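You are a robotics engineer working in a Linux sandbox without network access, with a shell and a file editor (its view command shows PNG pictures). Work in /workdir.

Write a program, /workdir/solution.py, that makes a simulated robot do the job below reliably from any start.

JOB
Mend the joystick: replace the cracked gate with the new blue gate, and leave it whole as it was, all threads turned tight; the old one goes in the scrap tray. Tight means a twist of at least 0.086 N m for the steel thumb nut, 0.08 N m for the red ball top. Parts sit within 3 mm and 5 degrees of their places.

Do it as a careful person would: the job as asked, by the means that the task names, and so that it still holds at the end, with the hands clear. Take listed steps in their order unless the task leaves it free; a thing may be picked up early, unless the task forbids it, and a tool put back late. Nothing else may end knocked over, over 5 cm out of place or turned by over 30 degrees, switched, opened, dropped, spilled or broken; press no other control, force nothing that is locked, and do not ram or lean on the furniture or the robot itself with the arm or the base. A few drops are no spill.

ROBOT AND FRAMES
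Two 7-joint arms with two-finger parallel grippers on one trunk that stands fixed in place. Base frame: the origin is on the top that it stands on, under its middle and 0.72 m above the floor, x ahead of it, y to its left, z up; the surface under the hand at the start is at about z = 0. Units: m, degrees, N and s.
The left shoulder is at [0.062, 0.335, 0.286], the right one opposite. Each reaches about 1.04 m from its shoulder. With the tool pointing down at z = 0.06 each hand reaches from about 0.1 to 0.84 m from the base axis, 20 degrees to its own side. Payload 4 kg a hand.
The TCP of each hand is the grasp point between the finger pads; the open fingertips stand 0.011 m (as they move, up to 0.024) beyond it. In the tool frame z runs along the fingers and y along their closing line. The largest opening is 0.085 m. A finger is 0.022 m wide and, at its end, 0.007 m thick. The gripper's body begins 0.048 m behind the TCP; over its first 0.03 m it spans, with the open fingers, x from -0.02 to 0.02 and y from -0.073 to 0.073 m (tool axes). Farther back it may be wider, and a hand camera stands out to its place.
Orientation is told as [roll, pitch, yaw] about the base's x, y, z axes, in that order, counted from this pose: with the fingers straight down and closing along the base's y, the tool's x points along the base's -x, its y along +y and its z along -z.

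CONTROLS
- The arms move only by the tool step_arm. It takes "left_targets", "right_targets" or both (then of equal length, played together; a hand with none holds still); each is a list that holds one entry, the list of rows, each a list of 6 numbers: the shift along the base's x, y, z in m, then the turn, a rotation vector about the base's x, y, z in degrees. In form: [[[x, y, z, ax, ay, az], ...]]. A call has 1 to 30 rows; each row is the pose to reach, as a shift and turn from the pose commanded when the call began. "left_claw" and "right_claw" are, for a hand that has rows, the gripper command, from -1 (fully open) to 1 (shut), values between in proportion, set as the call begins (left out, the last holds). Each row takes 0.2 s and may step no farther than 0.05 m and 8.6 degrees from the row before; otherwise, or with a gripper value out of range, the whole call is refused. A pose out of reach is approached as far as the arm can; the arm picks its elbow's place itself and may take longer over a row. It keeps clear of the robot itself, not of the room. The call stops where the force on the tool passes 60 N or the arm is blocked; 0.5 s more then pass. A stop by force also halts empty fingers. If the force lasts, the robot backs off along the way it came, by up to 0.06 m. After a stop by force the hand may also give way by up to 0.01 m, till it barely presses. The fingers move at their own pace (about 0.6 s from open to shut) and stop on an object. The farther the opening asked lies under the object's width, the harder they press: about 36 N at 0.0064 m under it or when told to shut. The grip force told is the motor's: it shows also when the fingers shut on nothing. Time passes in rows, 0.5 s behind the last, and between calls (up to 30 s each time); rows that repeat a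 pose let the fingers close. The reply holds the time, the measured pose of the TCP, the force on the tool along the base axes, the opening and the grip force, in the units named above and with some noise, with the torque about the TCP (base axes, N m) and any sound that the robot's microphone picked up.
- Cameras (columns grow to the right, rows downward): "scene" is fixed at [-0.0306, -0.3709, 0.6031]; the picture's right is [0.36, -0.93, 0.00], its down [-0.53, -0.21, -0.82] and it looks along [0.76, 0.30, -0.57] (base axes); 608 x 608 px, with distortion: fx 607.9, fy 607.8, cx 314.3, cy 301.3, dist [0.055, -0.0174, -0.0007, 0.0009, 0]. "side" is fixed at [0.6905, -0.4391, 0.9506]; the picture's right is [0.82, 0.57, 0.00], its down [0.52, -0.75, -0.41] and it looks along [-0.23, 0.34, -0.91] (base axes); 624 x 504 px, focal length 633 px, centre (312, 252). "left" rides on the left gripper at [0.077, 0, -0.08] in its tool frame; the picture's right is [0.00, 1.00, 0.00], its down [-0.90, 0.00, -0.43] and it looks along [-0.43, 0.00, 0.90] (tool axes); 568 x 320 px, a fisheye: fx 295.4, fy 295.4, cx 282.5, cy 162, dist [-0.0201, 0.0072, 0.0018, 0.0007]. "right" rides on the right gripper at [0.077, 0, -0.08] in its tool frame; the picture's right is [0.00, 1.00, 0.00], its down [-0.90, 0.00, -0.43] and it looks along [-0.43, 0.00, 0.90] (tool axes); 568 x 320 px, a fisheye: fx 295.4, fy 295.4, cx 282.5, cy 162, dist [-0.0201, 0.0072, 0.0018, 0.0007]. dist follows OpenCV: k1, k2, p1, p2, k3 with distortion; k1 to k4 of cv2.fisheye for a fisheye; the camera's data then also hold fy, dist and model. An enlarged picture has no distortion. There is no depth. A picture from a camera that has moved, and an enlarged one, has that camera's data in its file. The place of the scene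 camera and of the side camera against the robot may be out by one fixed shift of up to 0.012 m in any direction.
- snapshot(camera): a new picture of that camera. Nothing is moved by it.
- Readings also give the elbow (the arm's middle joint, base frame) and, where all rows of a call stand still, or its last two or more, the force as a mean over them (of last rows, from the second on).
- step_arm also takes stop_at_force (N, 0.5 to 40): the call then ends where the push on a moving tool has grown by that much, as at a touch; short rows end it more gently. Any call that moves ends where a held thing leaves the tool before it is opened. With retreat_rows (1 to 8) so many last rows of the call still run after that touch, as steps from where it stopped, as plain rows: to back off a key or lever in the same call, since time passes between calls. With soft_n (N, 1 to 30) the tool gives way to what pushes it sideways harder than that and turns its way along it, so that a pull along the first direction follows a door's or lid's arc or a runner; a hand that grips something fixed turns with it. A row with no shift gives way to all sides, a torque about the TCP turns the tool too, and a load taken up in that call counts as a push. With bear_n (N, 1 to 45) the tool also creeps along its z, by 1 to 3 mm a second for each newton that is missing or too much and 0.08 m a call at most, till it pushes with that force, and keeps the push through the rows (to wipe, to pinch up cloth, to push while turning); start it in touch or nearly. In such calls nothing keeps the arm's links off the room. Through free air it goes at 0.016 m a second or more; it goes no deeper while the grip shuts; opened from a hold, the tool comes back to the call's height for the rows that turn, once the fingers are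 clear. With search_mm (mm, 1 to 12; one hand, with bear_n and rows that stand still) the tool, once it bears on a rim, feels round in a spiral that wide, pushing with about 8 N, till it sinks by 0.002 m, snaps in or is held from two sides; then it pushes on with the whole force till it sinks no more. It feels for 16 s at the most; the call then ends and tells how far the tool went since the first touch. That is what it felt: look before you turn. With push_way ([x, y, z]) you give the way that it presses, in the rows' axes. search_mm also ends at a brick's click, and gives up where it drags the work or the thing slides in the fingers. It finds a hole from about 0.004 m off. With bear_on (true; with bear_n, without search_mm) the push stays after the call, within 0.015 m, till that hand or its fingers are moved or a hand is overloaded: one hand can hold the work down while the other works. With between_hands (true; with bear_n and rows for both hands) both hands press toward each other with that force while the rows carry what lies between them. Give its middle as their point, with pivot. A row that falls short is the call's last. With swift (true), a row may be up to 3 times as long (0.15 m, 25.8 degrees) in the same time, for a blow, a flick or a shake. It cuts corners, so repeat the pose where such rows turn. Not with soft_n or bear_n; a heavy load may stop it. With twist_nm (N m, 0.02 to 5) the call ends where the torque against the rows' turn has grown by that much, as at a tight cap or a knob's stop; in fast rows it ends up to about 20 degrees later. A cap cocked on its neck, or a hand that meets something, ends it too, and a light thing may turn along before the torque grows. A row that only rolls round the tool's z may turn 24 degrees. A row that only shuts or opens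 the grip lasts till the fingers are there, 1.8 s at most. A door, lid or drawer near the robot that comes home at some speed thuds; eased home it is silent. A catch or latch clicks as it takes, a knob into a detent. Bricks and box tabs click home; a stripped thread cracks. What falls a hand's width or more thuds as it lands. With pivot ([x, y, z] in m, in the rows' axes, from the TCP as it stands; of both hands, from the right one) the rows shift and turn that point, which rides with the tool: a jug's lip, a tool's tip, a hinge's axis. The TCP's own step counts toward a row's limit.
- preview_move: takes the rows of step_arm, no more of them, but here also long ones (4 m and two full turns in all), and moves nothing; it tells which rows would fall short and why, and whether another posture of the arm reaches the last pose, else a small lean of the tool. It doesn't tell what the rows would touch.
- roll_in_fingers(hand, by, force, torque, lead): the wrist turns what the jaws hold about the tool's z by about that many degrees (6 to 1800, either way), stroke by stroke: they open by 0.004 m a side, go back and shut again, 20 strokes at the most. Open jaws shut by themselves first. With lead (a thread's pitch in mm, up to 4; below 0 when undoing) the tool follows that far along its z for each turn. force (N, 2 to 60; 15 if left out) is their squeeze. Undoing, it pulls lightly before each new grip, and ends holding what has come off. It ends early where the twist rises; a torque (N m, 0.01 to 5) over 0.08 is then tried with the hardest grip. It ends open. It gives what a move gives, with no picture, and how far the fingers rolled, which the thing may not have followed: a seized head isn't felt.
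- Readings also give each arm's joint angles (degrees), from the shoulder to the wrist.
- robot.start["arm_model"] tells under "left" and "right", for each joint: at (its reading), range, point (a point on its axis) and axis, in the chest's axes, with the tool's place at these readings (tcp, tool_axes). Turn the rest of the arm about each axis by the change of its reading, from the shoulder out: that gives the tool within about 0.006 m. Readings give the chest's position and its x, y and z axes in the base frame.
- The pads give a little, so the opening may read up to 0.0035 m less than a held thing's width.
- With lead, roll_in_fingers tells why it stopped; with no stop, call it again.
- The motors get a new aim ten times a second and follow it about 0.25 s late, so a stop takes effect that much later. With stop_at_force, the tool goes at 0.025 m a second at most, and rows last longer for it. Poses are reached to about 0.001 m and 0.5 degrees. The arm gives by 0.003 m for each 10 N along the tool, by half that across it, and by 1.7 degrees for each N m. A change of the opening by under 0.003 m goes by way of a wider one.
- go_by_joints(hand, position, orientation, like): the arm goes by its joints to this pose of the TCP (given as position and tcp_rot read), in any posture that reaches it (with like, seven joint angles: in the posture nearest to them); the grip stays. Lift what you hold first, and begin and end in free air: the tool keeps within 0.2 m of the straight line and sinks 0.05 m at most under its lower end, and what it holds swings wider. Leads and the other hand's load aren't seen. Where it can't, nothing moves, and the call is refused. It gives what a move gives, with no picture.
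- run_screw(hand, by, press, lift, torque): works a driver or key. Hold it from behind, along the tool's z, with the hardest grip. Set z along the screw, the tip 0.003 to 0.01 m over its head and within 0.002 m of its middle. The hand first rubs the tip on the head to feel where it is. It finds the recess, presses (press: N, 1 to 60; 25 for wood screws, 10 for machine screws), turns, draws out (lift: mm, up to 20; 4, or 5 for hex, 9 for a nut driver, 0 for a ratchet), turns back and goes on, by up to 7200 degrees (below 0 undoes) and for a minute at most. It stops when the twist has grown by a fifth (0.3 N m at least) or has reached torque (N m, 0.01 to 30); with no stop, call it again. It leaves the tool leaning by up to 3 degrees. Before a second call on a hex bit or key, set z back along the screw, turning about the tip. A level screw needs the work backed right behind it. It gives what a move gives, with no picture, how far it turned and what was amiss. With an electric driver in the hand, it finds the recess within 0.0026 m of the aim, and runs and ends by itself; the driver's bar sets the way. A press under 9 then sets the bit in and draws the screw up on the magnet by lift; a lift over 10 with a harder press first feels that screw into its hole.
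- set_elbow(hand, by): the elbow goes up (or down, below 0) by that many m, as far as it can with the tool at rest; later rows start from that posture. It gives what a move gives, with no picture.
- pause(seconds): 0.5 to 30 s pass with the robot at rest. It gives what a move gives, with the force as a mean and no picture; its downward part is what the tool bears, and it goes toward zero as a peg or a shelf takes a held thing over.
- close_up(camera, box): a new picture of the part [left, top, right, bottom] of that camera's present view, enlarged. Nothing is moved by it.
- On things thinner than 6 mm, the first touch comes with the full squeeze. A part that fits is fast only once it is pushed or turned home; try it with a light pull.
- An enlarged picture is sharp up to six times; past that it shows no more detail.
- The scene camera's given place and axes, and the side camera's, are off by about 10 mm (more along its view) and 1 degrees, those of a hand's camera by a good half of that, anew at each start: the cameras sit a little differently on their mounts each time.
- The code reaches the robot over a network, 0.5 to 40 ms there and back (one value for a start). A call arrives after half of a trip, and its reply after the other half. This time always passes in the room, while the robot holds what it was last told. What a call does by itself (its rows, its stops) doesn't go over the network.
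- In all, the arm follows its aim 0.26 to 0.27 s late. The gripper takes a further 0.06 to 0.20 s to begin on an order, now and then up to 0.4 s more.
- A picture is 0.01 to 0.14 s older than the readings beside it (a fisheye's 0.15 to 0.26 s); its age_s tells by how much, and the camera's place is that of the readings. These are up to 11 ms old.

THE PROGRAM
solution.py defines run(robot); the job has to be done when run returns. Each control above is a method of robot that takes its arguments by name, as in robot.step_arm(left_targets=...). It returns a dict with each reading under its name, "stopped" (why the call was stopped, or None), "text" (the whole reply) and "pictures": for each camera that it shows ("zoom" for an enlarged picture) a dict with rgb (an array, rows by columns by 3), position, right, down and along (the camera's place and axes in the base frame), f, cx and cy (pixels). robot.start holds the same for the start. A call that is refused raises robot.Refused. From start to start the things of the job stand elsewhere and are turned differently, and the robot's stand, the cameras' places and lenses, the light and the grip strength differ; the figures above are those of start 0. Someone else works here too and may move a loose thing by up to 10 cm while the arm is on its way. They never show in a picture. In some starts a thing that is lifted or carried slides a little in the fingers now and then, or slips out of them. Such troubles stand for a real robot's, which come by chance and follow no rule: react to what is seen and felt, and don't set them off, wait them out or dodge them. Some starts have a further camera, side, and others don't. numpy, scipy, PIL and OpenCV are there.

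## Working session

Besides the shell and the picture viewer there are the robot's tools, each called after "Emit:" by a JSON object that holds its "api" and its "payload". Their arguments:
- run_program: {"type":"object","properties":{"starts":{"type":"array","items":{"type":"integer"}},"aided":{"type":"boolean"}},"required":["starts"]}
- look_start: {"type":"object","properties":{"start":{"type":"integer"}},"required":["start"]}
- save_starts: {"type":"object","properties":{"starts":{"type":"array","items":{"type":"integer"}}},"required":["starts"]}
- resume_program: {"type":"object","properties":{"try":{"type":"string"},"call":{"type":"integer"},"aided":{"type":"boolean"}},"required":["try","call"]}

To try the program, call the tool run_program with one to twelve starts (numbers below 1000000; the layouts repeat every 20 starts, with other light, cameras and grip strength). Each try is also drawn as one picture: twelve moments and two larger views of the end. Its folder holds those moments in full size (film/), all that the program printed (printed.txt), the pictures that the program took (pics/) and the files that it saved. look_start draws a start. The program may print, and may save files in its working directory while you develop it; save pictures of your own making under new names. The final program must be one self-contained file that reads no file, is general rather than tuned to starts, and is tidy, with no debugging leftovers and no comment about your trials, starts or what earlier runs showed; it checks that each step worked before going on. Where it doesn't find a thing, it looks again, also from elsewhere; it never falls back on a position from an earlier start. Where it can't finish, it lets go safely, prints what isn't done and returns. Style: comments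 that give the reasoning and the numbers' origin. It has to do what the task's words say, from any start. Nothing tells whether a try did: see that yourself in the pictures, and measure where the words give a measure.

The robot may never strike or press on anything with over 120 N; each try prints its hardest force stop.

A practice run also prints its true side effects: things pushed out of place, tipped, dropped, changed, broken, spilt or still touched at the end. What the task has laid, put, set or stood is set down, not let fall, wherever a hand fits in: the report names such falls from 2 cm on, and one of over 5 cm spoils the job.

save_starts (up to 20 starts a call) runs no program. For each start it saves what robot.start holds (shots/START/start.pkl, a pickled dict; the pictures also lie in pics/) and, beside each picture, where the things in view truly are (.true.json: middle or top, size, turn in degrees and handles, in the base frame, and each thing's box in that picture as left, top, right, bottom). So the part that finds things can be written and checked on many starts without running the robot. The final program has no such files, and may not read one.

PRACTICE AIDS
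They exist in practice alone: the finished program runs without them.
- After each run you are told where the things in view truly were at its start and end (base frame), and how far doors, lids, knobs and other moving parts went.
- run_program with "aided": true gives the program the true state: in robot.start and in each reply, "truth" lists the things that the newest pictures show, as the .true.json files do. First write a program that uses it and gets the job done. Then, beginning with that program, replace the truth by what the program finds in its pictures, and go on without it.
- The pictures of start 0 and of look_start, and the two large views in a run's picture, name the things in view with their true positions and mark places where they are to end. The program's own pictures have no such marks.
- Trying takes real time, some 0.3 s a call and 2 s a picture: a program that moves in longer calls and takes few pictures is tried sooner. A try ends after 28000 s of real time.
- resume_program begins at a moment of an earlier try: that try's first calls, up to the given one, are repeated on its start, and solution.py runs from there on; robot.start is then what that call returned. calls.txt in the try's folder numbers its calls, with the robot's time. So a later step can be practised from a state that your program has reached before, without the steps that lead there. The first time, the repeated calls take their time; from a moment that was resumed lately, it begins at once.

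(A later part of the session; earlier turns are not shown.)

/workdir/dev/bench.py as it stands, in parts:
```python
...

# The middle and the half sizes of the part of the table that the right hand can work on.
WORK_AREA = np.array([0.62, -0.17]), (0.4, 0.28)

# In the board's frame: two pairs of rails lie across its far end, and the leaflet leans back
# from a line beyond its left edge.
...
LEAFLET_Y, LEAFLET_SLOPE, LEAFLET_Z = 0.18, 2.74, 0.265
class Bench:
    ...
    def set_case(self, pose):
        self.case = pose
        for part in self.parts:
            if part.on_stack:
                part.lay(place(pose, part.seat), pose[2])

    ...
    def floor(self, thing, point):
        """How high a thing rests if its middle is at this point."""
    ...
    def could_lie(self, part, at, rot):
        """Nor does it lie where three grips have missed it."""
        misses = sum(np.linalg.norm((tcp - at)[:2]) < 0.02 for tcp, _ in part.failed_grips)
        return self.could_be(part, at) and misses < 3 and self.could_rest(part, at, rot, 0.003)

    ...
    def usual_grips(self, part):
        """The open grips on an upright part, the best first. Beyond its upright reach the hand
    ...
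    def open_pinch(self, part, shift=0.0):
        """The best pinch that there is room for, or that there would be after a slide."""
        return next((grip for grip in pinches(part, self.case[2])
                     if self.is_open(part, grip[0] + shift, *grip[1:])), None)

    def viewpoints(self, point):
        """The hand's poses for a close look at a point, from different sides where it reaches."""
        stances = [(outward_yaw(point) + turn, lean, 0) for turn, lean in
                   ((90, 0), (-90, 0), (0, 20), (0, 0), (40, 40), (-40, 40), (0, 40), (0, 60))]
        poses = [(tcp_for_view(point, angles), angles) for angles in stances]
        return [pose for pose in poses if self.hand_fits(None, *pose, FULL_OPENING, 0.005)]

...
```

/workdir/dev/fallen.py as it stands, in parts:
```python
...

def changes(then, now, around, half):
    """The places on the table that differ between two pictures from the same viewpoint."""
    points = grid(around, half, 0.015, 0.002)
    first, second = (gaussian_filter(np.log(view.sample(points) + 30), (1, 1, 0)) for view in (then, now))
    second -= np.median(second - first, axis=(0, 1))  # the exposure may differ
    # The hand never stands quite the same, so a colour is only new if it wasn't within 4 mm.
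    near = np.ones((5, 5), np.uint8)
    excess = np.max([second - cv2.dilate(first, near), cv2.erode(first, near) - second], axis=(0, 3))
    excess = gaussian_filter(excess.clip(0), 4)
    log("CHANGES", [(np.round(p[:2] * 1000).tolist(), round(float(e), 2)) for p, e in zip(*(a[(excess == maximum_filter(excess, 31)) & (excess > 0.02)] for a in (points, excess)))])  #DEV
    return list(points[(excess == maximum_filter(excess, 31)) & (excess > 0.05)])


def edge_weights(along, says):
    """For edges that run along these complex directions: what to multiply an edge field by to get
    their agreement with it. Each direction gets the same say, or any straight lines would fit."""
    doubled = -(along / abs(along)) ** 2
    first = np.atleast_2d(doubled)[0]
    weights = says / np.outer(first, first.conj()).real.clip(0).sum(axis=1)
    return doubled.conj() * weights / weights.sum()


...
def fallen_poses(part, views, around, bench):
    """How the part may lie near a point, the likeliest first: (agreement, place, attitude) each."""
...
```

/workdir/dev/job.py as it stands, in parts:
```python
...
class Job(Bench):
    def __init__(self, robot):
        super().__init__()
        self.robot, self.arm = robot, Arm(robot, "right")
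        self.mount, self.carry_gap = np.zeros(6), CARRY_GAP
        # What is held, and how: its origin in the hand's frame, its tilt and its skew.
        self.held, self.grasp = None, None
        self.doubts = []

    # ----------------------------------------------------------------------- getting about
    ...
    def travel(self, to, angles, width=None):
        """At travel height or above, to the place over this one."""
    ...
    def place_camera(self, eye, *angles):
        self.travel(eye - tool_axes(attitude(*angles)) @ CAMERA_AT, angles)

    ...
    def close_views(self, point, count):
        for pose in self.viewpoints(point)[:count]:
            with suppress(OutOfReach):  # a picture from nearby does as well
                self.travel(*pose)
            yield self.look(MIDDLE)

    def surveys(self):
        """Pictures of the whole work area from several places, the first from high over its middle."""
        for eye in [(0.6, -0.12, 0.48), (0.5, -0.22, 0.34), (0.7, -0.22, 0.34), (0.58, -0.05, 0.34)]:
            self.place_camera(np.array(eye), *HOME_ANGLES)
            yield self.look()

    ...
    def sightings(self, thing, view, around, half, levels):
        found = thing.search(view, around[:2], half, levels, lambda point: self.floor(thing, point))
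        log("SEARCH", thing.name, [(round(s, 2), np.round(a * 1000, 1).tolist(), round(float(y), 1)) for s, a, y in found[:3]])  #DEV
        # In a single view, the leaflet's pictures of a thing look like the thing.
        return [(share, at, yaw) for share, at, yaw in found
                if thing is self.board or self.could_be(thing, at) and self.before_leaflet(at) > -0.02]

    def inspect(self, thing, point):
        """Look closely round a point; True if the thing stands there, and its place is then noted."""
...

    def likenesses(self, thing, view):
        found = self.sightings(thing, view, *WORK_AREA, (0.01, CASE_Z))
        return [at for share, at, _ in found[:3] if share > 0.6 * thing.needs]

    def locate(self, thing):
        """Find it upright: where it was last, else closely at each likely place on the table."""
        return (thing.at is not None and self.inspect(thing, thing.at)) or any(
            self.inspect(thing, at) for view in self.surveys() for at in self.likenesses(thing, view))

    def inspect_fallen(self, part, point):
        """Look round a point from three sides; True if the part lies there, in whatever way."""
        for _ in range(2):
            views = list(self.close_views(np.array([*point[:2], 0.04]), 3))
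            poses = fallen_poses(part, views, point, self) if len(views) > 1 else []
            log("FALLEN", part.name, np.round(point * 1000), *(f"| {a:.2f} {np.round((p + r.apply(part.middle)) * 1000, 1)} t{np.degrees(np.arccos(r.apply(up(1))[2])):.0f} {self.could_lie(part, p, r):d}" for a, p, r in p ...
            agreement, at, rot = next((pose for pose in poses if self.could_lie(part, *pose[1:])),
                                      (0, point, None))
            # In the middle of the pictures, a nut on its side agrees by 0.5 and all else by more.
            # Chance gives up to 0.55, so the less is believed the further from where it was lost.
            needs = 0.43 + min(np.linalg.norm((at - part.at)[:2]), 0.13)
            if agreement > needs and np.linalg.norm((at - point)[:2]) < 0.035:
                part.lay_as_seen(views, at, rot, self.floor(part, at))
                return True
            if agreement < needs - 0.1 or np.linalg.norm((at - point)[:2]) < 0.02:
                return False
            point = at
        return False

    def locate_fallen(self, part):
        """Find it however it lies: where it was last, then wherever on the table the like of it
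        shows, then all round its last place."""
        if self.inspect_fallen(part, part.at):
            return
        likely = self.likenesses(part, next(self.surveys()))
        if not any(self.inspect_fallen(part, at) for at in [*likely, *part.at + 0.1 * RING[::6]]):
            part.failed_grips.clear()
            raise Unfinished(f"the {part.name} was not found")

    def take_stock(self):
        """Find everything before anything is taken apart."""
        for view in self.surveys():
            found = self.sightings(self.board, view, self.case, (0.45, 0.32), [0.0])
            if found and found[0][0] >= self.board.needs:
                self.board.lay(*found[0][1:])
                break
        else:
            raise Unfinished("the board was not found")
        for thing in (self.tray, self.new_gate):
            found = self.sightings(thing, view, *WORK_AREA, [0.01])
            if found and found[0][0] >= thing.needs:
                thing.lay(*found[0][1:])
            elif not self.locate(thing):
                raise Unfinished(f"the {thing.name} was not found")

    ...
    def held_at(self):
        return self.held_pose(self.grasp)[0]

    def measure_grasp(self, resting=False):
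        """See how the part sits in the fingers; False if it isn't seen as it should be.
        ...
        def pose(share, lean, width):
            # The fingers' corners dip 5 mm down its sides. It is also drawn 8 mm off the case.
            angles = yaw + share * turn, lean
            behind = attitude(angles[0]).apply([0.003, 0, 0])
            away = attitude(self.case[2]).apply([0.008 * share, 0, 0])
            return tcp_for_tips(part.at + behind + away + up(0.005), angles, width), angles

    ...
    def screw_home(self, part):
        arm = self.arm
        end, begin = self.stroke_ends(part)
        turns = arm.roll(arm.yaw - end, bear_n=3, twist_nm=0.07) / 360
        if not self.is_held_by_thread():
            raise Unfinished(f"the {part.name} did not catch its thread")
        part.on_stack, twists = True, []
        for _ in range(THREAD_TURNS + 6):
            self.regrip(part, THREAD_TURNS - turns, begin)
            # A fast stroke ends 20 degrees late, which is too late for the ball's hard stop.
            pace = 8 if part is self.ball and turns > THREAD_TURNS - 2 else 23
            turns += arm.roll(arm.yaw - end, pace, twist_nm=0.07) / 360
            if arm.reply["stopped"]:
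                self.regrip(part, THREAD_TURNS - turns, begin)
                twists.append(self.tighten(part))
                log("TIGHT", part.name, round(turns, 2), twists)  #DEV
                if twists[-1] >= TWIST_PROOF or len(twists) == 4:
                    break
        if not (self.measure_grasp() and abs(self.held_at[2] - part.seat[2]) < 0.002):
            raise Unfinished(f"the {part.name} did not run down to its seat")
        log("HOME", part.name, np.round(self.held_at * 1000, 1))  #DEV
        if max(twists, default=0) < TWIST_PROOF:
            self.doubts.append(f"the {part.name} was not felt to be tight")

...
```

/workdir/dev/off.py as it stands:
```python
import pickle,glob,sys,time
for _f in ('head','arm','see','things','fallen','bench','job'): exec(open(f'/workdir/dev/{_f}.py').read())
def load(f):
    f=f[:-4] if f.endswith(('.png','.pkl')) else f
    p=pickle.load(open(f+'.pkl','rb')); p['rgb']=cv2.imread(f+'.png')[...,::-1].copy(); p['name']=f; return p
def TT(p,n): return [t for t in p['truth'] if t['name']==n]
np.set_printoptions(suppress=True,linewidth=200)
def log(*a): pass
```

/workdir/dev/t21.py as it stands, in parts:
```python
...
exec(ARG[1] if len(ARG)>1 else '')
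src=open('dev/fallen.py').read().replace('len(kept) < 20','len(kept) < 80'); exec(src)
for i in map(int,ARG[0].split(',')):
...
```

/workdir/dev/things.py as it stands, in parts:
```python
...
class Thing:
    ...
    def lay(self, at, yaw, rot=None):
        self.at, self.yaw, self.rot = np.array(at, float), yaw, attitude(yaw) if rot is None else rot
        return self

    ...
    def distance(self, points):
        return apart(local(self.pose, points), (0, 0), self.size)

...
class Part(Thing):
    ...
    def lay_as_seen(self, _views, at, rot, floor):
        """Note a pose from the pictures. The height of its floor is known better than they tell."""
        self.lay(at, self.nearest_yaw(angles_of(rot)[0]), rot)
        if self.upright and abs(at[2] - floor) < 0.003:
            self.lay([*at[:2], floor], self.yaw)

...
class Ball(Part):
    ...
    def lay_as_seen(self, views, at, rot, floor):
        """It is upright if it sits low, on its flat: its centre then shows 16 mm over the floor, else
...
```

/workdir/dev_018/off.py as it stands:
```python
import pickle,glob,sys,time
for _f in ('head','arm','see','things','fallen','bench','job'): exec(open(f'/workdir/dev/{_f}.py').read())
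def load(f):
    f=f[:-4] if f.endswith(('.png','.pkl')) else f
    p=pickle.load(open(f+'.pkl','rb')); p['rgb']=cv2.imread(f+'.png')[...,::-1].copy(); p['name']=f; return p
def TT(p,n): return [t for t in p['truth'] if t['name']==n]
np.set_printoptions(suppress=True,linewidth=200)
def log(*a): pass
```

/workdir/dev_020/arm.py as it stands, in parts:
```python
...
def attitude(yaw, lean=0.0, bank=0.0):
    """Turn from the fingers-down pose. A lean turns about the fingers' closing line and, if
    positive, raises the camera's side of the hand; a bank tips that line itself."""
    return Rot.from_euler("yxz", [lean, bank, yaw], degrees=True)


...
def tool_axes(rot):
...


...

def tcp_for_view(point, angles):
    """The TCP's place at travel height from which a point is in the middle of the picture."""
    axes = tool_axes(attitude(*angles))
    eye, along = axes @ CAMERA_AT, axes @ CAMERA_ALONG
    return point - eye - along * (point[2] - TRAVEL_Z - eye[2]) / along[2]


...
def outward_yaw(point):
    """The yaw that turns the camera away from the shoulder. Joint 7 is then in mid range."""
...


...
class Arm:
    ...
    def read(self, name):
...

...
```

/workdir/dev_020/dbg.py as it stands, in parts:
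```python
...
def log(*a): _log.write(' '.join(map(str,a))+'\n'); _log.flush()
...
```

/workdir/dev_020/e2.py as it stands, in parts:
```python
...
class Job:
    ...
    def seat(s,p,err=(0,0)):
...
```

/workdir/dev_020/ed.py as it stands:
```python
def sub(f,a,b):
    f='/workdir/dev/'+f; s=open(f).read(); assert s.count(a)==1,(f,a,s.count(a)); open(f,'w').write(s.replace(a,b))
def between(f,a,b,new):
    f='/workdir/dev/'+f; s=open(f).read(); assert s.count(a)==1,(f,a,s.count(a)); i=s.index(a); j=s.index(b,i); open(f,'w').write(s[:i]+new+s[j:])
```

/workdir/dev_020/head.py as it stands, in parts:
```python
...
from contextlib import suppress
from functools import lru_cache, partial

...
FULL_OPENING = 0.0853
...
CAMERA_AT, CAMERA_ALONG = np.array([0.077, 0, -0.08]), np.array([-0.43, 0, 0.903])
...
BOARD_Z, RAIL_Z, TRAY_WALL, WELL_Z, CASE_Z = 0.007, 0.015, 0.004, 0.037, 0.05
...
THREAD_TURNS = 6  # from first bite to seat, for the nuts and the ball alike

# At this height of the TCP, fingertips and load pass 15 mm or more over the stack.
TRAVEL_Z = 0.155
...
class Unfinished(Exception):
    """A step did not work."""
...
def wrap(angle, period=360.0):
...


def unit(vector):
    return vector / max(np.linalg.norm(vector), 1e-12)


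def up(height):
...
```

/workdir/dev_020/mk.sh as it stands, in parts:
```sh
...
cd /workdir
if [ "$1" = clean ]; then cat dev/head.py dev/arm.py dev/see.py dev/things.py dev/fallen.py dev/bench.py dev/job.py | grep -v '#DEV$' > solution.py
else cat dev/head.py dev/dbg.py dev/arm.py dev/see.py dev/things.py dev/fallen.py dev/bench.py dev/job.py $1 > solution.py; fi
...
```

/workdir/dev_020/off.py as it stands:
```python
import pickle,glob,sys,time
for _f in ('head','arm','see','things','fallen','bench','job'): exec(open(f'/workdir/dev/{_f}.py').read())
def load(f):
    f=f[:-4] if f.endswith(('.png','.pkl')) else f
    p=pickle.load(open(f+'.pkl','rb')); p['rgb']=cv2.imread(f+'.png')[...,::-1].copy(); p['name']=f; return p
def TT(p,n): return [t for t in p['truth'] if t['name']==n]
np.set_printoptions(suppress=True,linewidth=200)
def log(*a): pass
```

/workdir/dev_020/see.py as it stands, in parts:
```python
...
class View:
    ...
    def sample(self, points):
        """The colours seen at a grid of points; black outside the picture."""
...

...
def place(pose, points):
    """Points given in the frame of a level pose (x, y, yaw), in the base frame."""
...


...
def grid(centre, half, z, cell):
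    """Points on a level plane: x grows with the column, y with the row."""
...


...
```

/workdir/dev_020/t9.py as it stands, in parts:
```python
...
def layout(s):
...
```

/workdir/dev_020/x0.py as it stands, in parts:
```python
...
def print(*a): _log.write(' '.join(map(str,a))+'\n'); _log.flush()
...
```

```bash
cd /workdir && export OMP_NUM_THREADS=1 && cat > /tmp/e.py <<'P'
import sys; sys.path.insert(0,'/workdir/dev')
from ed import *
between('fallen.py','def changes(','def edge_weights(','''def changes(then, now, known):
    """The places on the table, apart from known things, that differ between two like pictures."""
    points = grid(*WORK_AREA, 0.015, 0.002)
    images = np.array([view.sample(points) for view in (then, now)])
    counts = np.all([*images.any(axis=3), *(thing.distance(points) > 0.008 for thing in known)], axis=0)
    first, second = gaussian_filter(np.log(images + 30), 1, axes=(1, 2))
    second -= np.median(second - first, axis=(0, 1))  # the exposure may differ
    # The hand never stands quite the same, so a colour is only new if it wasn't within 4 mm.
    near = np.ones((5, 5), np.uint8)
    excess = np.max([second - cv2.dilate(first, near), cv2.erode(first, near) - second], axis=(0, 3))
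    excess = gaussian_filter(excess.clip(0) * cv2.erode(counts.astype(np.uint8), near), 4)
    log("CHANGES", [(np.round(p[:2] * 1000).tolist(), round(float(e), 2)) for p, e in zip(*(a[(excess == maximum_filter(excess, 31)) & (excess > 0.04)] for a in (points, excess)))])  #DEV
    # The faintest parts, a nut and the clear cover, change the brightness by a fifth.
    return points[(excess == maximum_filter(excess, 31)) & (excess > 0.1)]


''')
sub('bench.py','''# The middle and the half sizes of the part of the table that the right hand can work on.
WORK_AREA = np.array([0.62, -0.17]), (0.4, 0.28)

''','')
sub('head.py','''# At this height of the TCP''','''# The middle and the half sizes of the part of the table that the right hand can work on.
WORK_AREA = np.array([0.62, -0.17]), (0.4, 0.28)
# At this height of the TCP''')
sub('head.py','lru_cache, partial','lru_cache')
sub('head.py','''def unit(vector)''','''def level_distance(a, b):
    return np.linalg.norm(a[..., :2] - b[..., :2], axis=-1)


def unit(vector)''')
between('job.py','    def likenesses(','    def take_stock','''    def locate(self, thing):
        """Find it upright: where it was last, else closely at each likely place on the table."""
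        likely = (at for view in self.surveys()
                  for share, at, _ in self.sightings(thing, view, *WORK_AREA, (0.01, CASE_Z))[:3]
                  if share > 0.6 * thing.needs)
        return any(self.inspect(thing, at) for at in itertools.chain([thing.at], likely) if at is not None)

    def inspect_fallen(self, part, suspect):
        """Look round a point from three sides; True if the part lies there, in whatever way."""
        point = suspect
        for _ in range(2):
            views = list(self.close_views(np.array([*point[:2], 0.04]), 3))
            poses = fallen_poses(part, views, point, self) if len(views) > 1 else []
            log("FALLEN", part.name, np.round(point * 1000), *(f"| {a:.2f} {np.round((p + r.apply(part.middle)) * 1000, 1)} t{np.degrees(np.arccos(r.apply(up(1))[2].clip(-1, 1))):.0f} {self.could_lie(part, p, r):d}" for a, p, r in poses[:5]))  #DEV
            agreement, at, rot = next((pose for pose in poses if self.could_lie(part, *pose[1:])),
                                      (0, point, None))
            # In the middle of the pictures, a nut on its side agrees by 0.5 and all else by more.
            # Chance gives up to 0.55, so the less is believed the further from where it was sought.
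            needs = 0.43 + min(level_distance(at, suspect), 0.13)
            if agreement > needs and level_distance(at, point) < 0.035:
                part.lay_as_seen(views, at, rot, self.floor(part, at))
                return True
            if agreement < needs - 0.1 or level_distance(at, point) < 0.02:
                return False
            point = at
        return False

    def locate_fallen(self, part):
        """Find it however it lies: where it was last, else wherever the table has changed since
        the beginning and no other part accounts for that."""
        if self.inspect_fallen(part, part.at):
            return
        tried, others = [], [other for other in self.parts if other is not part]
        for then, now in zip(self.first_views, self.surveys()):
            for point in sorted(changes(then, now, others), key=lambda at: level_distance(at, part.at))[:4]:
                if all(level_distance(point, at) > 0.03 for at in tried):
                    tried.append(point)
                    if self.inspect_fallen(part, point):
                        return
        part.failed_grips.clear()
        raise Unfinished(f"the {part.name} was not found")

''')
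sub('job.py','''        for view in self.surveys():
            found = self.sightings(self.board''','''        self.first_views = list(self.surveys())
        for view in self.first_views:
            found = self.sightings(self.board''')
sub('job.py','''        self.doubts = []
''','''        self.first_views, self.doubts = [], []
''')
sub('job.py','''        self.travel(eye - tool_axes(attitude(*angles)) @ CAMERA_AT, angles)''','''        self.travel(eye - tool_axes(attitude(*angles)) @ CAMERA_AT, angles,
                    None if self.held else FULL_OPENING)''')
sub('job.py','''        if not (self.measure_grasp() and abs(self.held_at[2] - part.seat[2]) < 0.002):
            raise Unfinished(f"the {part.name} did not run down to its seat")
        log("HOME", part.name, np.round(self.held_at * 1000, 1))  #DEV
''','''        # Where it stopped at another count of turns, it must at least be seen on its seat.
        if not (twists and abs(turns - THREAD_TURNS) < 0.3
                or self.measure_grasp() and abs(self.held_at[2] - part.seat[2]) < 0.0025):
            raise Unfinished(f"the {part.name} did not run down to its seat")
''')
import re
for f in ('job.py','bench.py','fallen.py'):
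    s=open('/workdir/dev/'+f).read()
    s2=re.sub(r'np\.linalg\.norm\(\((\S+) - ([^()]+|place\(self\.case, thing\.seat\))\)\[:2\]\)',r'level_distance(\1, \2)',s)
    open('/workdir/dev/'+f,'w').write(s2)
P
python3 /tmp/e.py; grep -n "level_distance\|linalg.norm" dev/job.py dev/bench.py dev/fallen.py | cut -c1-170; grep -h "^TIGHT" runs/01[5-9]*/log.txt runs/020*/log.txt | sed -E 's/.*(ball|nut)[a-z ]* ([0-9.]+) .*/\1 \2/' | sort | uniq -c
```

```text
dev/job.py:127:            if rough is None or np.linalg.norm(rough[:2] - pose[:2]) < 0.002:
dev/job.py:136:        misses = [np.linalg.norm(view.project(at) - pixel) / view.pixels_per_metre(at) for at, pixel in marks]
dev/job.py:155:            if share >= thing.needs and level_distance(at, point) < 0.03:
dev/job.py:179:            needs = 0.43 + min(level_distance(at, suspect), 0.13)
dev/job.py:180:            if agreement > needs and level_distance(at, point) < 0.035:
dev/job.py:183:            if agreement < needs - 0.1 or level_distance(at, point) < 0.02:
dev/job.py:195:            for point in sorted(changes(then, now, others), key=lambda at: level_distance(at, part.at))[:4]:
dev/job.py:196:                if all(level_distance(point, at) > 0.03 for at in tried):
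dev/job.py:277:            steps = max(np.linalg.norm(change[:2]) / 0.012, np.abs(change[3:]).sum() / 7)
dev/job.py:556:            elif level_distance(self.held_at, goal) < 0.00035:
dev/job.py:635:        if level_distance(self.held_at, goal) > 0.003 or self.held_at[2] < part.seat[2] - 0.004:
dev/bench.py:66:        if level_distance(point, place(self.case, thing.seat)) < 0.006:
dev/bench.py:74:        return not any(level_distance(at, nut.at) < 0.012
dev/bench.py:79:        radius = np.linalg.norm(part.shape() - part.middle, axis=1).max()
dev/bench.py:93:        misses = sum(level_distance(tcp, at) < 0.02 for tcp, _ in part.failed_grips)
dev/bench.py:121:            np.linalg.norm(tcp - tcp_then) < 0.005 and (rot_then.inv() * attitude(*angles)).magnitude() < 0.35
dev/bench.py:160:        gaps += [np.linalg.norm(camera[:, :2] - self.case[:2], axis=1) - 0.03, self.before_leaflet(camera)]
dev/bench.py:170:        cost = (0.01 * np.linalg.norm(ways[-1] - ways[0], axis=1)
dev/fallen.py:58:        rivals = [other for at, other in kept if level_distance(at, middle) < 0.012]
      2 ball 5.95
     14 ball 5.96
      1 ball 6.02
      1 ball 6.13
      1 ball 6.64
      2 nut 5.93
      5 nut 5.94
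      4 nut 5.95
      8 nut 5.96
      9 nut 5.97
      1 nut 5.98
      2 nut 5.99
      1 nut 6.0
      1 nut 6.01
      1 nut 6.02
```

```bash
cd /workdir && export OMP_NUM_THREADS=1 && cat > dev/t23.py <<'P'
__name__='x'; exec(open('dev/t9.py').read())
for s in (14,11,3):
    j=layout(s)
    for by in (0.17,0.2,0.23,0.26,0.29):
        out=f'{s} y{by}'
        for bx in (-0.3,-0.15,0,0.15):
            p=place(j.board.pose,[bx,by,0.04]); j.ball.on_stack=True; j.set_case(j.case)
            vp=j.viewpoints(p); out+='  |'+','.join('%d/%d'%(round(wrap(a[0]-outward_yaw(p))),a[1]) for _,a in vp[:3]).ljust(20)
            j.ball.on_stack=False; j.ball.lay([*p[:2],0],0); vp=j.viewpoints(p); g=j.usual_grips(j.ball); pin=None if g else j.open_pinch(j.ball)
            out+=f' v{len(vp)} g{len(g)} '+(str(pin and np.round(pin[1][:2]).astype(int).tolist())).ljust(10)
        print(out,flush=True)
P
python3 dev/t23.py
```

```text
14 y0.17  |-90/0,0/20           v2 g0 [112, -15]  |-90/0,0/20,40/40     v3 g0 [112, -15]  |-90/0,0/20,40/40     v4 g0 None        |0/20,40/40,0/40      v4 g0 None      
14 y0.2  |0/20                 v2 g0 [112, -15]  |40/40                v3 g0 [112, -15]  |40/40,0/40           v4 g0 None        |40/40,0/60           v4 g0 [-105, 30]
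14 y0.23  |40/40                v4 g0 [112, -15]  |40/40                v4 g0 [112, -15]  |40/40                v4 g0 [112, -15]  |40/40                v4 g0 [-105, 30]
14 y0.26  |40/40                v4 g0 [112, -15]  |40/40                v4 g0 [112, -15]  |40/40                v5 g0 [112, -15]  |                     v4 g0 [-112, 30]
14 y0.29  |                     v4 g0 [112, -15]  |                     v5 g0 [112, -15]  |                     v4 g0 [112, -15]  |                     v4 g0 [-98, 45] 
11 y0.17  |-90/0,0/20           v2 g0 [112, -15]  |-90/0,0/20,40/40     v3 g0 [112, -15]  |-90/0,0/20,40/40     v4 g0 [112, -15]  |0/20,40/40,0/40      v4 g0 [-113, 30]
11 y0.2  |40/40                v4 g0 [112, -15]  |40/40,0/40           v4 g0 [112, -15]  |40/40,0/40           v4 g0 [112, -15]  |40/40,0/60           v4 g0 [-113, 30]
11 y0.23  |40/40                v4 g0 [112, -15]  |40/40                v4 g0 [112, -15]  |40/40,0/60           v5 g0 [112, -15]  |40/40                v4 g0 [-106, 45]
11 y0.26  |40/40                v4 g0 [112, -15]  |40/40                v4 g0 [112, -15]  |40/40                v4 g0 [112, -15]  |                     v3 g0 [-106, 45]
11 y0.29  |                     v4 g0 [112, -15]  |                     v4 g0 [112, -15]  |                     v4 g0 [74, -15]   |                     v3 g0 [-106, 45]
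3 y0.17  |-90/0,0/20           v2 g0 [110, -15]  |-90/0,0/20,40/40     v3 g0 [110, -15]  |-90/0,0/20,40/40     v4 g0 [110, -15]  |0/20,40/40,0/40      v4 g0 [-100, 30]
3 y0.2  |0/20                 v2 g0 [110, -15]  |40/40                v3 g0 [110, -15]  |40/40,0/40           v4 g0 [110, -15]  |40/40,0/40,0/60      v4 g0 [-100, 30]
3 y0.23  |40/40                v4 g0 [110, -15]  |40/40                v4 g0 [110, -15]  |40/40                v4 g0 [110, -15]  |40/40                v4 g0 [-108, 30]
3 y0.26  |40/40                v4 g0 [110, -15]  |40/40                v5 g0 [110, -15]  |40/40                v4 g0 [110, -15]  |                     v4 g0 [-108, 30]
3 y0.29  |                     v4 g0 [110, -15]  |                     v5 g0 [110, -15]  |                     v4 g0 [110, -15]  |                     v4 g0 [-100, 45]
```

```bash
cd /workdir && export OMP_NUM_THREADS=1 && cat > /tmp/e.py <<'P'
import sys; sys.path.insert(0,'/workdir/dev')
from ed import *
sub('arm.py','''def tcp_for_view(point, angles):
    """The TCP's place at travel height from which a point is in the middle of the picture."""''','''def tcp_for_view(point, angles, height):
    """The TCP's place at a height from which a point is in the middle of the picture."""''')
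sub('arm.py','(point[2] - TRAVEL_Z - eye[2])','(point[2] - height - eye[2])')
sub('bench.py','''        """The hand's poses for a close look at a point, from different sides where it reaches."""''','''        """The hand's poses for a close look at a point, from different sides where it reaches.
        Where the leaflet is in the way at travel height, it looks from over that."""''')
sub('bench.py','''        poses = [(tcp_for_view(point, angles), angles) for angles in stances]''','''        poses = [(tcp_for_view(point, angles, height), angles)
                 for height in (TRAVEL_Z, LEAFLET_Z + 0.035) for angles in stances]''')
sub('job.py','np.linalg.norm(rough[:2] - pose[:2]) < 0.002','level_distance(rough, pose) < 0.002')
P
python3 /tmp/e.py; sed -i 's/for s in (14,11,3)/for s in (14,)/; s/round(wrap(a\[0\]-outward_yaw(p))),a\[1\]) for _,a/round(wrap(a[0]-outward_yaw(p))),a[1]+1000*(t[2]>0.2)) for t,a/' dev/t23.py; (python3 dev/t23.py > /tmp/a.txt 2>&1 &); python3 dev/t15.py 56,57,27,29,13,43,88 2>&1 | cut -c1-200; cat /tmp/a.txt; python3 dev/t9.py | cut -c1-200 | head -20
```

```text
13 202 gate true t50 z31 29.5s  0.56 z31.9 e1.0 t51 1 | 0.42 z55.0 e77.8 t78 0 | 0.37 z36.9 e70.6 t78 1 | 0.32 z27.6 e41.9 t63 0 
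      case [-89. -90.] z31.9 tilt 51 seated False usual 0 pinch None ('drag', array([-0.03626591, -0.01687554,  0.        ])) 1.9s
27 205 second true t70 z21 16.3s  0.53 z22.1 e1.4 t71 1 | 0.43 z23.3 e3.7 t109 1 | 0.42 z30.6 e12.7 t100 1 | 0.42 z24.3 e3.6 t147 1 
      case [-116.  -67.] z22.1 tilt 71 seated False usual 0 pinch None ('drag', array([ 0.01999013, -0.00062819,  0.        ])) 17.8s
29 205 second true t51 z21 14.0s  0.48 z21.2 e0.3 t55 1 | 0.48 z21.3 e0.3 t56 1 | 0.38 z12.9 e16.4 t77 0 | 0.44 z19.1 e7.4 t26 1 
      case [-124.  -67.] z21.2 tilt 55 seated False usual 0 pinch None ('drag', array([ 0.01999013, -0.00062819,  0.        ])) 10.9s
43 208 gate true t45 z47 26.6s  0.66 z47.5 e0.9 t45 1 | 0.40 z86.6 e60.6 t63 0 | 0.42 z27.6 e99.1 t66 0 | 0.36 z42.7 e89.3 t0 0 
      case [  1. -89.] z47.5 tilt 45 seated False usual 0 pinch ([-90.0, 30.0, 0.0], -15, 0.058)  0.0s
56 210 first true t90 z47 16.3s  0.58 z45.8 e1.8 t90 1 | 0.58 z43.9 e4.2 t88 0 | 0.51 z44.5 e3.9 t82 1 | 0.51 z45.8 e1.8 t81 1 
      case [-44. -45.] z45.8 tilt 90 seated False usual 0 pinch None ('drag', array([0.00323158, 0.01973719, 0.        ])) 14.8s
57 210 first true t90 z47 16.6s  0.59 z43.1 e4.8 t87 0 | 0.56 z46.1 e4.3 t95 1 | 0.51 z43.2 e5.0 t77 0 | 0.40 z4.1 e76.0 t134 0 
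      case [-47. -47.] z46.1 tilt 95 seated False usual 0 pinch None ('drag', array([0.0032383 , 0.01973609, 0.        ])) 11.1s
88 215 blue true t35 z33 16.9s  0.84 z34.6 e1.7 t36 1 | 0.83 z33.9 e1.1 t36 1 | 0.66 z33.1 e0.8 t31 1 | 0.48 z29.9 e3.2 t10 0 
      case [255.  49.] z34.6 tilt 36 seated False usual 0 pinch None ('drag', None) 0.7s
14 y0.17  |-90/0,0/20,90/1000   v6 g0 [112, -15]  |-90/0,0/20,40/40     v9 g0 [112, -15]  |-90/0,0/20,40/40     v8 g0 None        |0/20,40/40,0/40      v7 g0 None      
14 y0.2  |0/20,90/1000,-90/1000 v6 g0 [112, -15]  |40/40,90/1000,-90/1000 v9 g0 [112, -15]  |40/40,0/40,0/1020    v8 g0 None        |40/40,0/60,40/1040   v8 g0 [-105, 30]
14 y0.23  |40/40,90/1000,-90/1000 v10 g0 [112, -15]  |40/40,90/1000,-90/1000 v10 g0 [112, -15]  |40/40,0/1020,40/1040 v8 g0 [112, -15]  |40/40,40/1040,-40/1040 v8 g0 [-105, 30]
14 y0.26  |40/40,90/1000,-90/1000 v10 g0 [112, -15]  |40/40,90/1000,-90/1000 v9 g0 [112, -15]  |40/40,0/1020,40/1040 v9 g0 [112, -15]  |40/1040,-40/1040,0/1040 v8 g0 [-112, 30]
14 y0.29  |90/1000,-90/1000,0/1020 v10 g0 [112, -15]  |90/1000,-90/1000,0/1020 v11 g0 [112, -15]  |0/1020,40/1040,-40/1040 v8 g0 [112, -15]  |40/1040,-40/1040,0/1040 v8 g0 [-98, 45] 
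 0 blue [] far 1 vp 9 8 |  20 -160  -70   0 c -96 g11 v12 |  12   40  -70   0 c 104 g6 v11 |  13 -150 -120   0 c -82 g11 v12 |  14   40 -120   0 c 107 g11 v11 |  15  -55 -100   0 c  11 g2 v11 |  14 -2
 1 blue [] far 1 vp 8 7 |  14 -160  -65   0 c-122 g11 v8 |  15 -110 -110   0 c -78 g11 v12 |  15   80  -85   0 c 113 g9 v11 |  12 -170 -115   0 c-138 g11 v8 |   3  -15 -120   0 c  15 g2 v12 |  13 -245
 2 blue [] far 1 vp 8 12 |  13 -105 -105   0 c -11 g6 v12 |  13  -45 -105   0 c  49 g6 v13 |  12   15 -110   0 c 109 g6 v11 |  13  -65  125 180 c  17 g3 v12 |  13 -225  -95   0 c-131 g2 v8 |  16 -225 
 3 blue [] far 1 vp 9 8 |  14 -190  -70   0 c-122 g11 v8 |  13 -175 -120   0 c-112 g11 v8 |  12 -235 -120   0 c-171 g11 v6 |  15   25   85   0 c 105 g7 v13 |  14  -70  110 180 c  13 g1 v11 |  17  -70 
 4 blue [] far 1 vp 9 8 |  12  -80 -105   0 c  -8 g6 v12 |  13  -20 -105   0 c  52 g6 v12 |  12   40 -110   0 c 112 g6 v13 |  13  -40  125 180 c  20 g3 v12 |  11 -200  -95   0 c-128 g2 v8 |  13 -200  
 5 blue [] far 1 vp 8 8 |  15   25  -80   0 c 102 g6 v13 |  36 -175  -90   0 c -98 g11 v8 |  12   90  -80   0 c 166 g6 v10 |  13   75 -125   0 c 154 g11 v10 |  12  -80 -105   0 c  -2 g2 v12 |  13 -255
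 6 blue [] far 1 vp 8 8 |  12   30  -70   0 c 107 g2 v13 |  31 -175  -95   0 c -99 g11 v10 |  13   15 -120   0 c  90 g11 v13 |  12   90 -100   0 c 166 g11 v10 |  15  -80 -110   0 c  -4 g2 v12 |  12 -2
 7 blue [] far 1 vp 8 7 |  12   25   90   0 c  57 g4 v13 |  13   85   80   0 c 118 g10 v10 |  11 -105 -125   0 c -30 g6 v12 |  15  -45  105 180 c -15 g11 v12 |  16 -205 -110 270 c-131 g1 v6 |  18 -205
 8 blue [] far 1 vp 8 7 |  14   30  -65   0 c 104 g4 v13 |  36 -170  -90   0 c -97 g11 v8 |  13   20 -115   0 c  93 g11 v12 |  15   95  -65   0 c 169 g6 v11 |  14  -75 -100   0 c  -2 g2 v12 |  12 -250
 9 blue [] far 1 vp 9 8 |  14   35  -85   0 c 103 g2 v13 |  14 -165  -85   0 c -97 g11 v8 |  12 -225  -85   0 c-157 g11 v7 |  14  100  -85   0 c 168 g6 v10 |  16  -70 -120   0 c  -2 g2 v12 |  19  -70 
10 blue [] far 1 vp 8 8 |  13 -170  -65   0 c-123 g11 v12 |  12 -150 -115   0 c-111 g11 v12 |  12 -210 -115   0 c-171 g10 v8 |  13   35   90   0 c 103 g8 v11 |  12  -60  110 180 c  13 g1 v12 |   2 -27
11 blue [] far 1 vp 8 8 |  12  -30 -105   0 c  16 g4 v12 |  13  -90 -110   0 c -45 g7 v12 |  12   35 -100   0 c  81 g6 v11 |  13  -70  125 180 c  -8 g3 v12 |  16 -185 -115 270 c-140 g1 v10 |  19 -185 
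12 blue [] far 1 vp 9 8 |  12 -170  -65   0 c-123 g11 v12 |  13 -145 -115   0 c-115 g11 v12 |  12   50 -125   0 c  68 g11 v11 |  12 -205 -115   0 c-172 g11 v8 |  12 -100  120 180 c   1 g1 v11 |   7 -2
13 blue [] far 1 vp 9 8 |  12  -45 -110   0 c  27 g2 v12 |  13 -105 -115   0 c -33 g7 v12 |  15   20 -110   0 c  92 g6 v13 |  12 -100  115 180 c -20 g3 v12 |  15 -210 -100 270 c-137 g1 v7 |  17 -210 -
14 blue [] far 1 vp 9 8 |  13  -65   90   0 c -35 g4 v12 |  15 -145   55   0 c-113 g11 v12 |  12 -155 -115   0 c-111 g11 v10 |  13   70   80   0 c 100 g6 v10 |  15 -175  -30   0 c-137 g2 v8 |  12 -225
15 blue [] far 1 vp 9 8 |  12 -110   90   0 c -55 g4 v12 |  12  100 -120   0 c 131 g6 v10 |  13 -270  -60   0 c-230 g11 v6 |  13  -45  100 180 c  10 g9 v12 |  15 -175  -95   0 c-139 g2 v8 |  18 -175  
16 blue [] far 1 vp 8 8 |  12 -100 -120   0 c -21 g4 v12 |  13  -40 -120   0 c  39 g7 v13 |  12   20 -115   0 c  99 g6 v11 |  14 -105  110 180 c -18 g6 v12 |  14 -220  -95   0 c-140 g2 v8 |  17 -220  
17 blue [] far 1 vp 9 8 |  13 -160  -60   0 c-123 g11 v12 |  13 -140 -110   0 c-114 g11 v12 |  13   55 -125   0 c  74 g8 v11 |  12 -200 -110   0 c-173 g11 v8 |   7  -85  120 180 c -12 g1 v12 |  12 -27
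18 blue [] far 1 vp 8 7 |  13   15   90   0 c  53 g4 v13 |  13   75   80   0 c 114 g10 v10 |  15  -65  105 180 c -28 g11 v12 |  13 -120  110 180 c -83 g11 v12 |  13 -205 -110 270 c-129 g1 v7 |  16 -20
19 blue [] far 1 vp 9 8 |  13  -45 -100   0 c  11 g4 v12 |  13   15  -95   0 c  71 g7 v13 |  12   75  -90   0 c 132 g6 v11 |  12 -130  125 180 c -58 g3 v11 |   6 -185 -120 270 c-130 g1 v8 |  10 -185 -
```

```bash
cd /workdir; ls; ls dev; wc -l dev/{head,dbg,arm,see,things,fallen,bench,job}.py; cat dev/mk.sh; cat dev/e5.py; ls runs | tail -20
```

```text
dev
dev_018
dev_020
mont.py
pics
runs
shots
solution.py
start0
truth.py
arm.py
bench.py
dbg.py
drops.pkl
e1.py
e2.py
e3.py
e4.py
e5.py
ed.py
fallen.py
falls.pkl
head.py
job.py
job_v1.py
l1.py
lg.sh
mk.sh
off.py
see.py
slides.py
sum.sh
t1.py
t10.py
t11.py
t12.py
t13.py
t14.py
t15.py
t16.py
t17.py
t18.py
t19.py
t2.py
t20.py
t21.py
t22.py
t23.py
t3.py
t4.py
t5.py
t6.py
t7.py
t8.py
t9.py
things.py
v0.py
v2
x0.py
    79 dev/head.py
    22 dev/dbg.py
   228 dev/arm.py
   221 dev/see.py
   322 dev/things.py
   141 dev/fallen.py
   211 dev/bench.py
   715 dev/job.py
  1939 total
# mk.sh [clean | extra.py]
cd /workdir
if [ "$1" = clean ]; then cat dev/head.py dev/arm.py dev/see.py dev/things.py dev/fallen.py dev/bench.py dev/job.py | grep -v '#DEV$' > solution.py
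else cat dev/head.py dev/dbg.py dev/arm.py dev/see.py dev/things.py dev/fallen.py dev/bench.py dev/job.py $1 > solution.py; fi
python3 -c "import ast;ast.parse(open('solution.py').read())"


# ---- experiment: injected slips along real carries
import os as _os
_plan={'left':None,'done':{}}
_P=0.55
_play,_carry,_release=Arm.play,Job.carry,Job.release
def _iplay(self,rows,width=None,**o):
    if self.load and _plan['left'] is not None and 'stop_at_force' in o and width is None:
        rows=np.array(rows,float); cum=np.linalg.norm(np.diff(np.vstack([np.zeros(3),rows[:,:3]]),axis=0),axis=1).cumsum()
        if cum[-1]>_plan['left']:
            k=max(1,int(np.searchsorted(cum,_plan['left']))); _plan['left']=None
            _play(self,rows[:k],None,**o); job=_plan['job']
            log('INJECT',job.held.name,'case',np.round(local(job.case,job.held_at)*1000),'z',round(job.held_at[2]*1000))
            _play(self,[np.zeros(6)],min(self.opening+0.02,FULL_OPENING)); self.wait(); self.wait()
            self.adopt_measured(); raise Unfinished('it slipped (injected)')
        _plan['left']-=cum[-1]
    return _play(self,rows,width,**o)
def _icarry(self,tcp,angles):
    import inspect
    if 'rng' not in _plan: _plan['rng']=np.random.default_rng(int(abs(self.mount[0])*1e9))
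    rng=_plan['rng']; step=[f.function for f in inspect.stack() if f.function in('remove','fit','scrap')]
    key=(self.held.name,tuple(step)); _plan['job']=self
    if step and key not in _plan['done']:
        _plan['done'][key]=1
        if rng.random()<_P: _plan['left']=rng.uniform(0.003,np.linalg.norm((tcp-self.arm.aim)[:2])+0.11)
    return _carry(self,tcp,angles)
def _irelease(self):
    _plan['left']=None; return _release(self)
Arm.play,Job.carry,Job.release=_iplay,_icarry,_irelease
017_start161
017_start162
017_start163
018_start200
018_start201
018_start202
018_start203
018_start204
018_start205
018_start206
018_start207
019_start204
020_start208
020_start209
020_start210
020_start211
020_start212
020_start213
020_start214
020_start215
```

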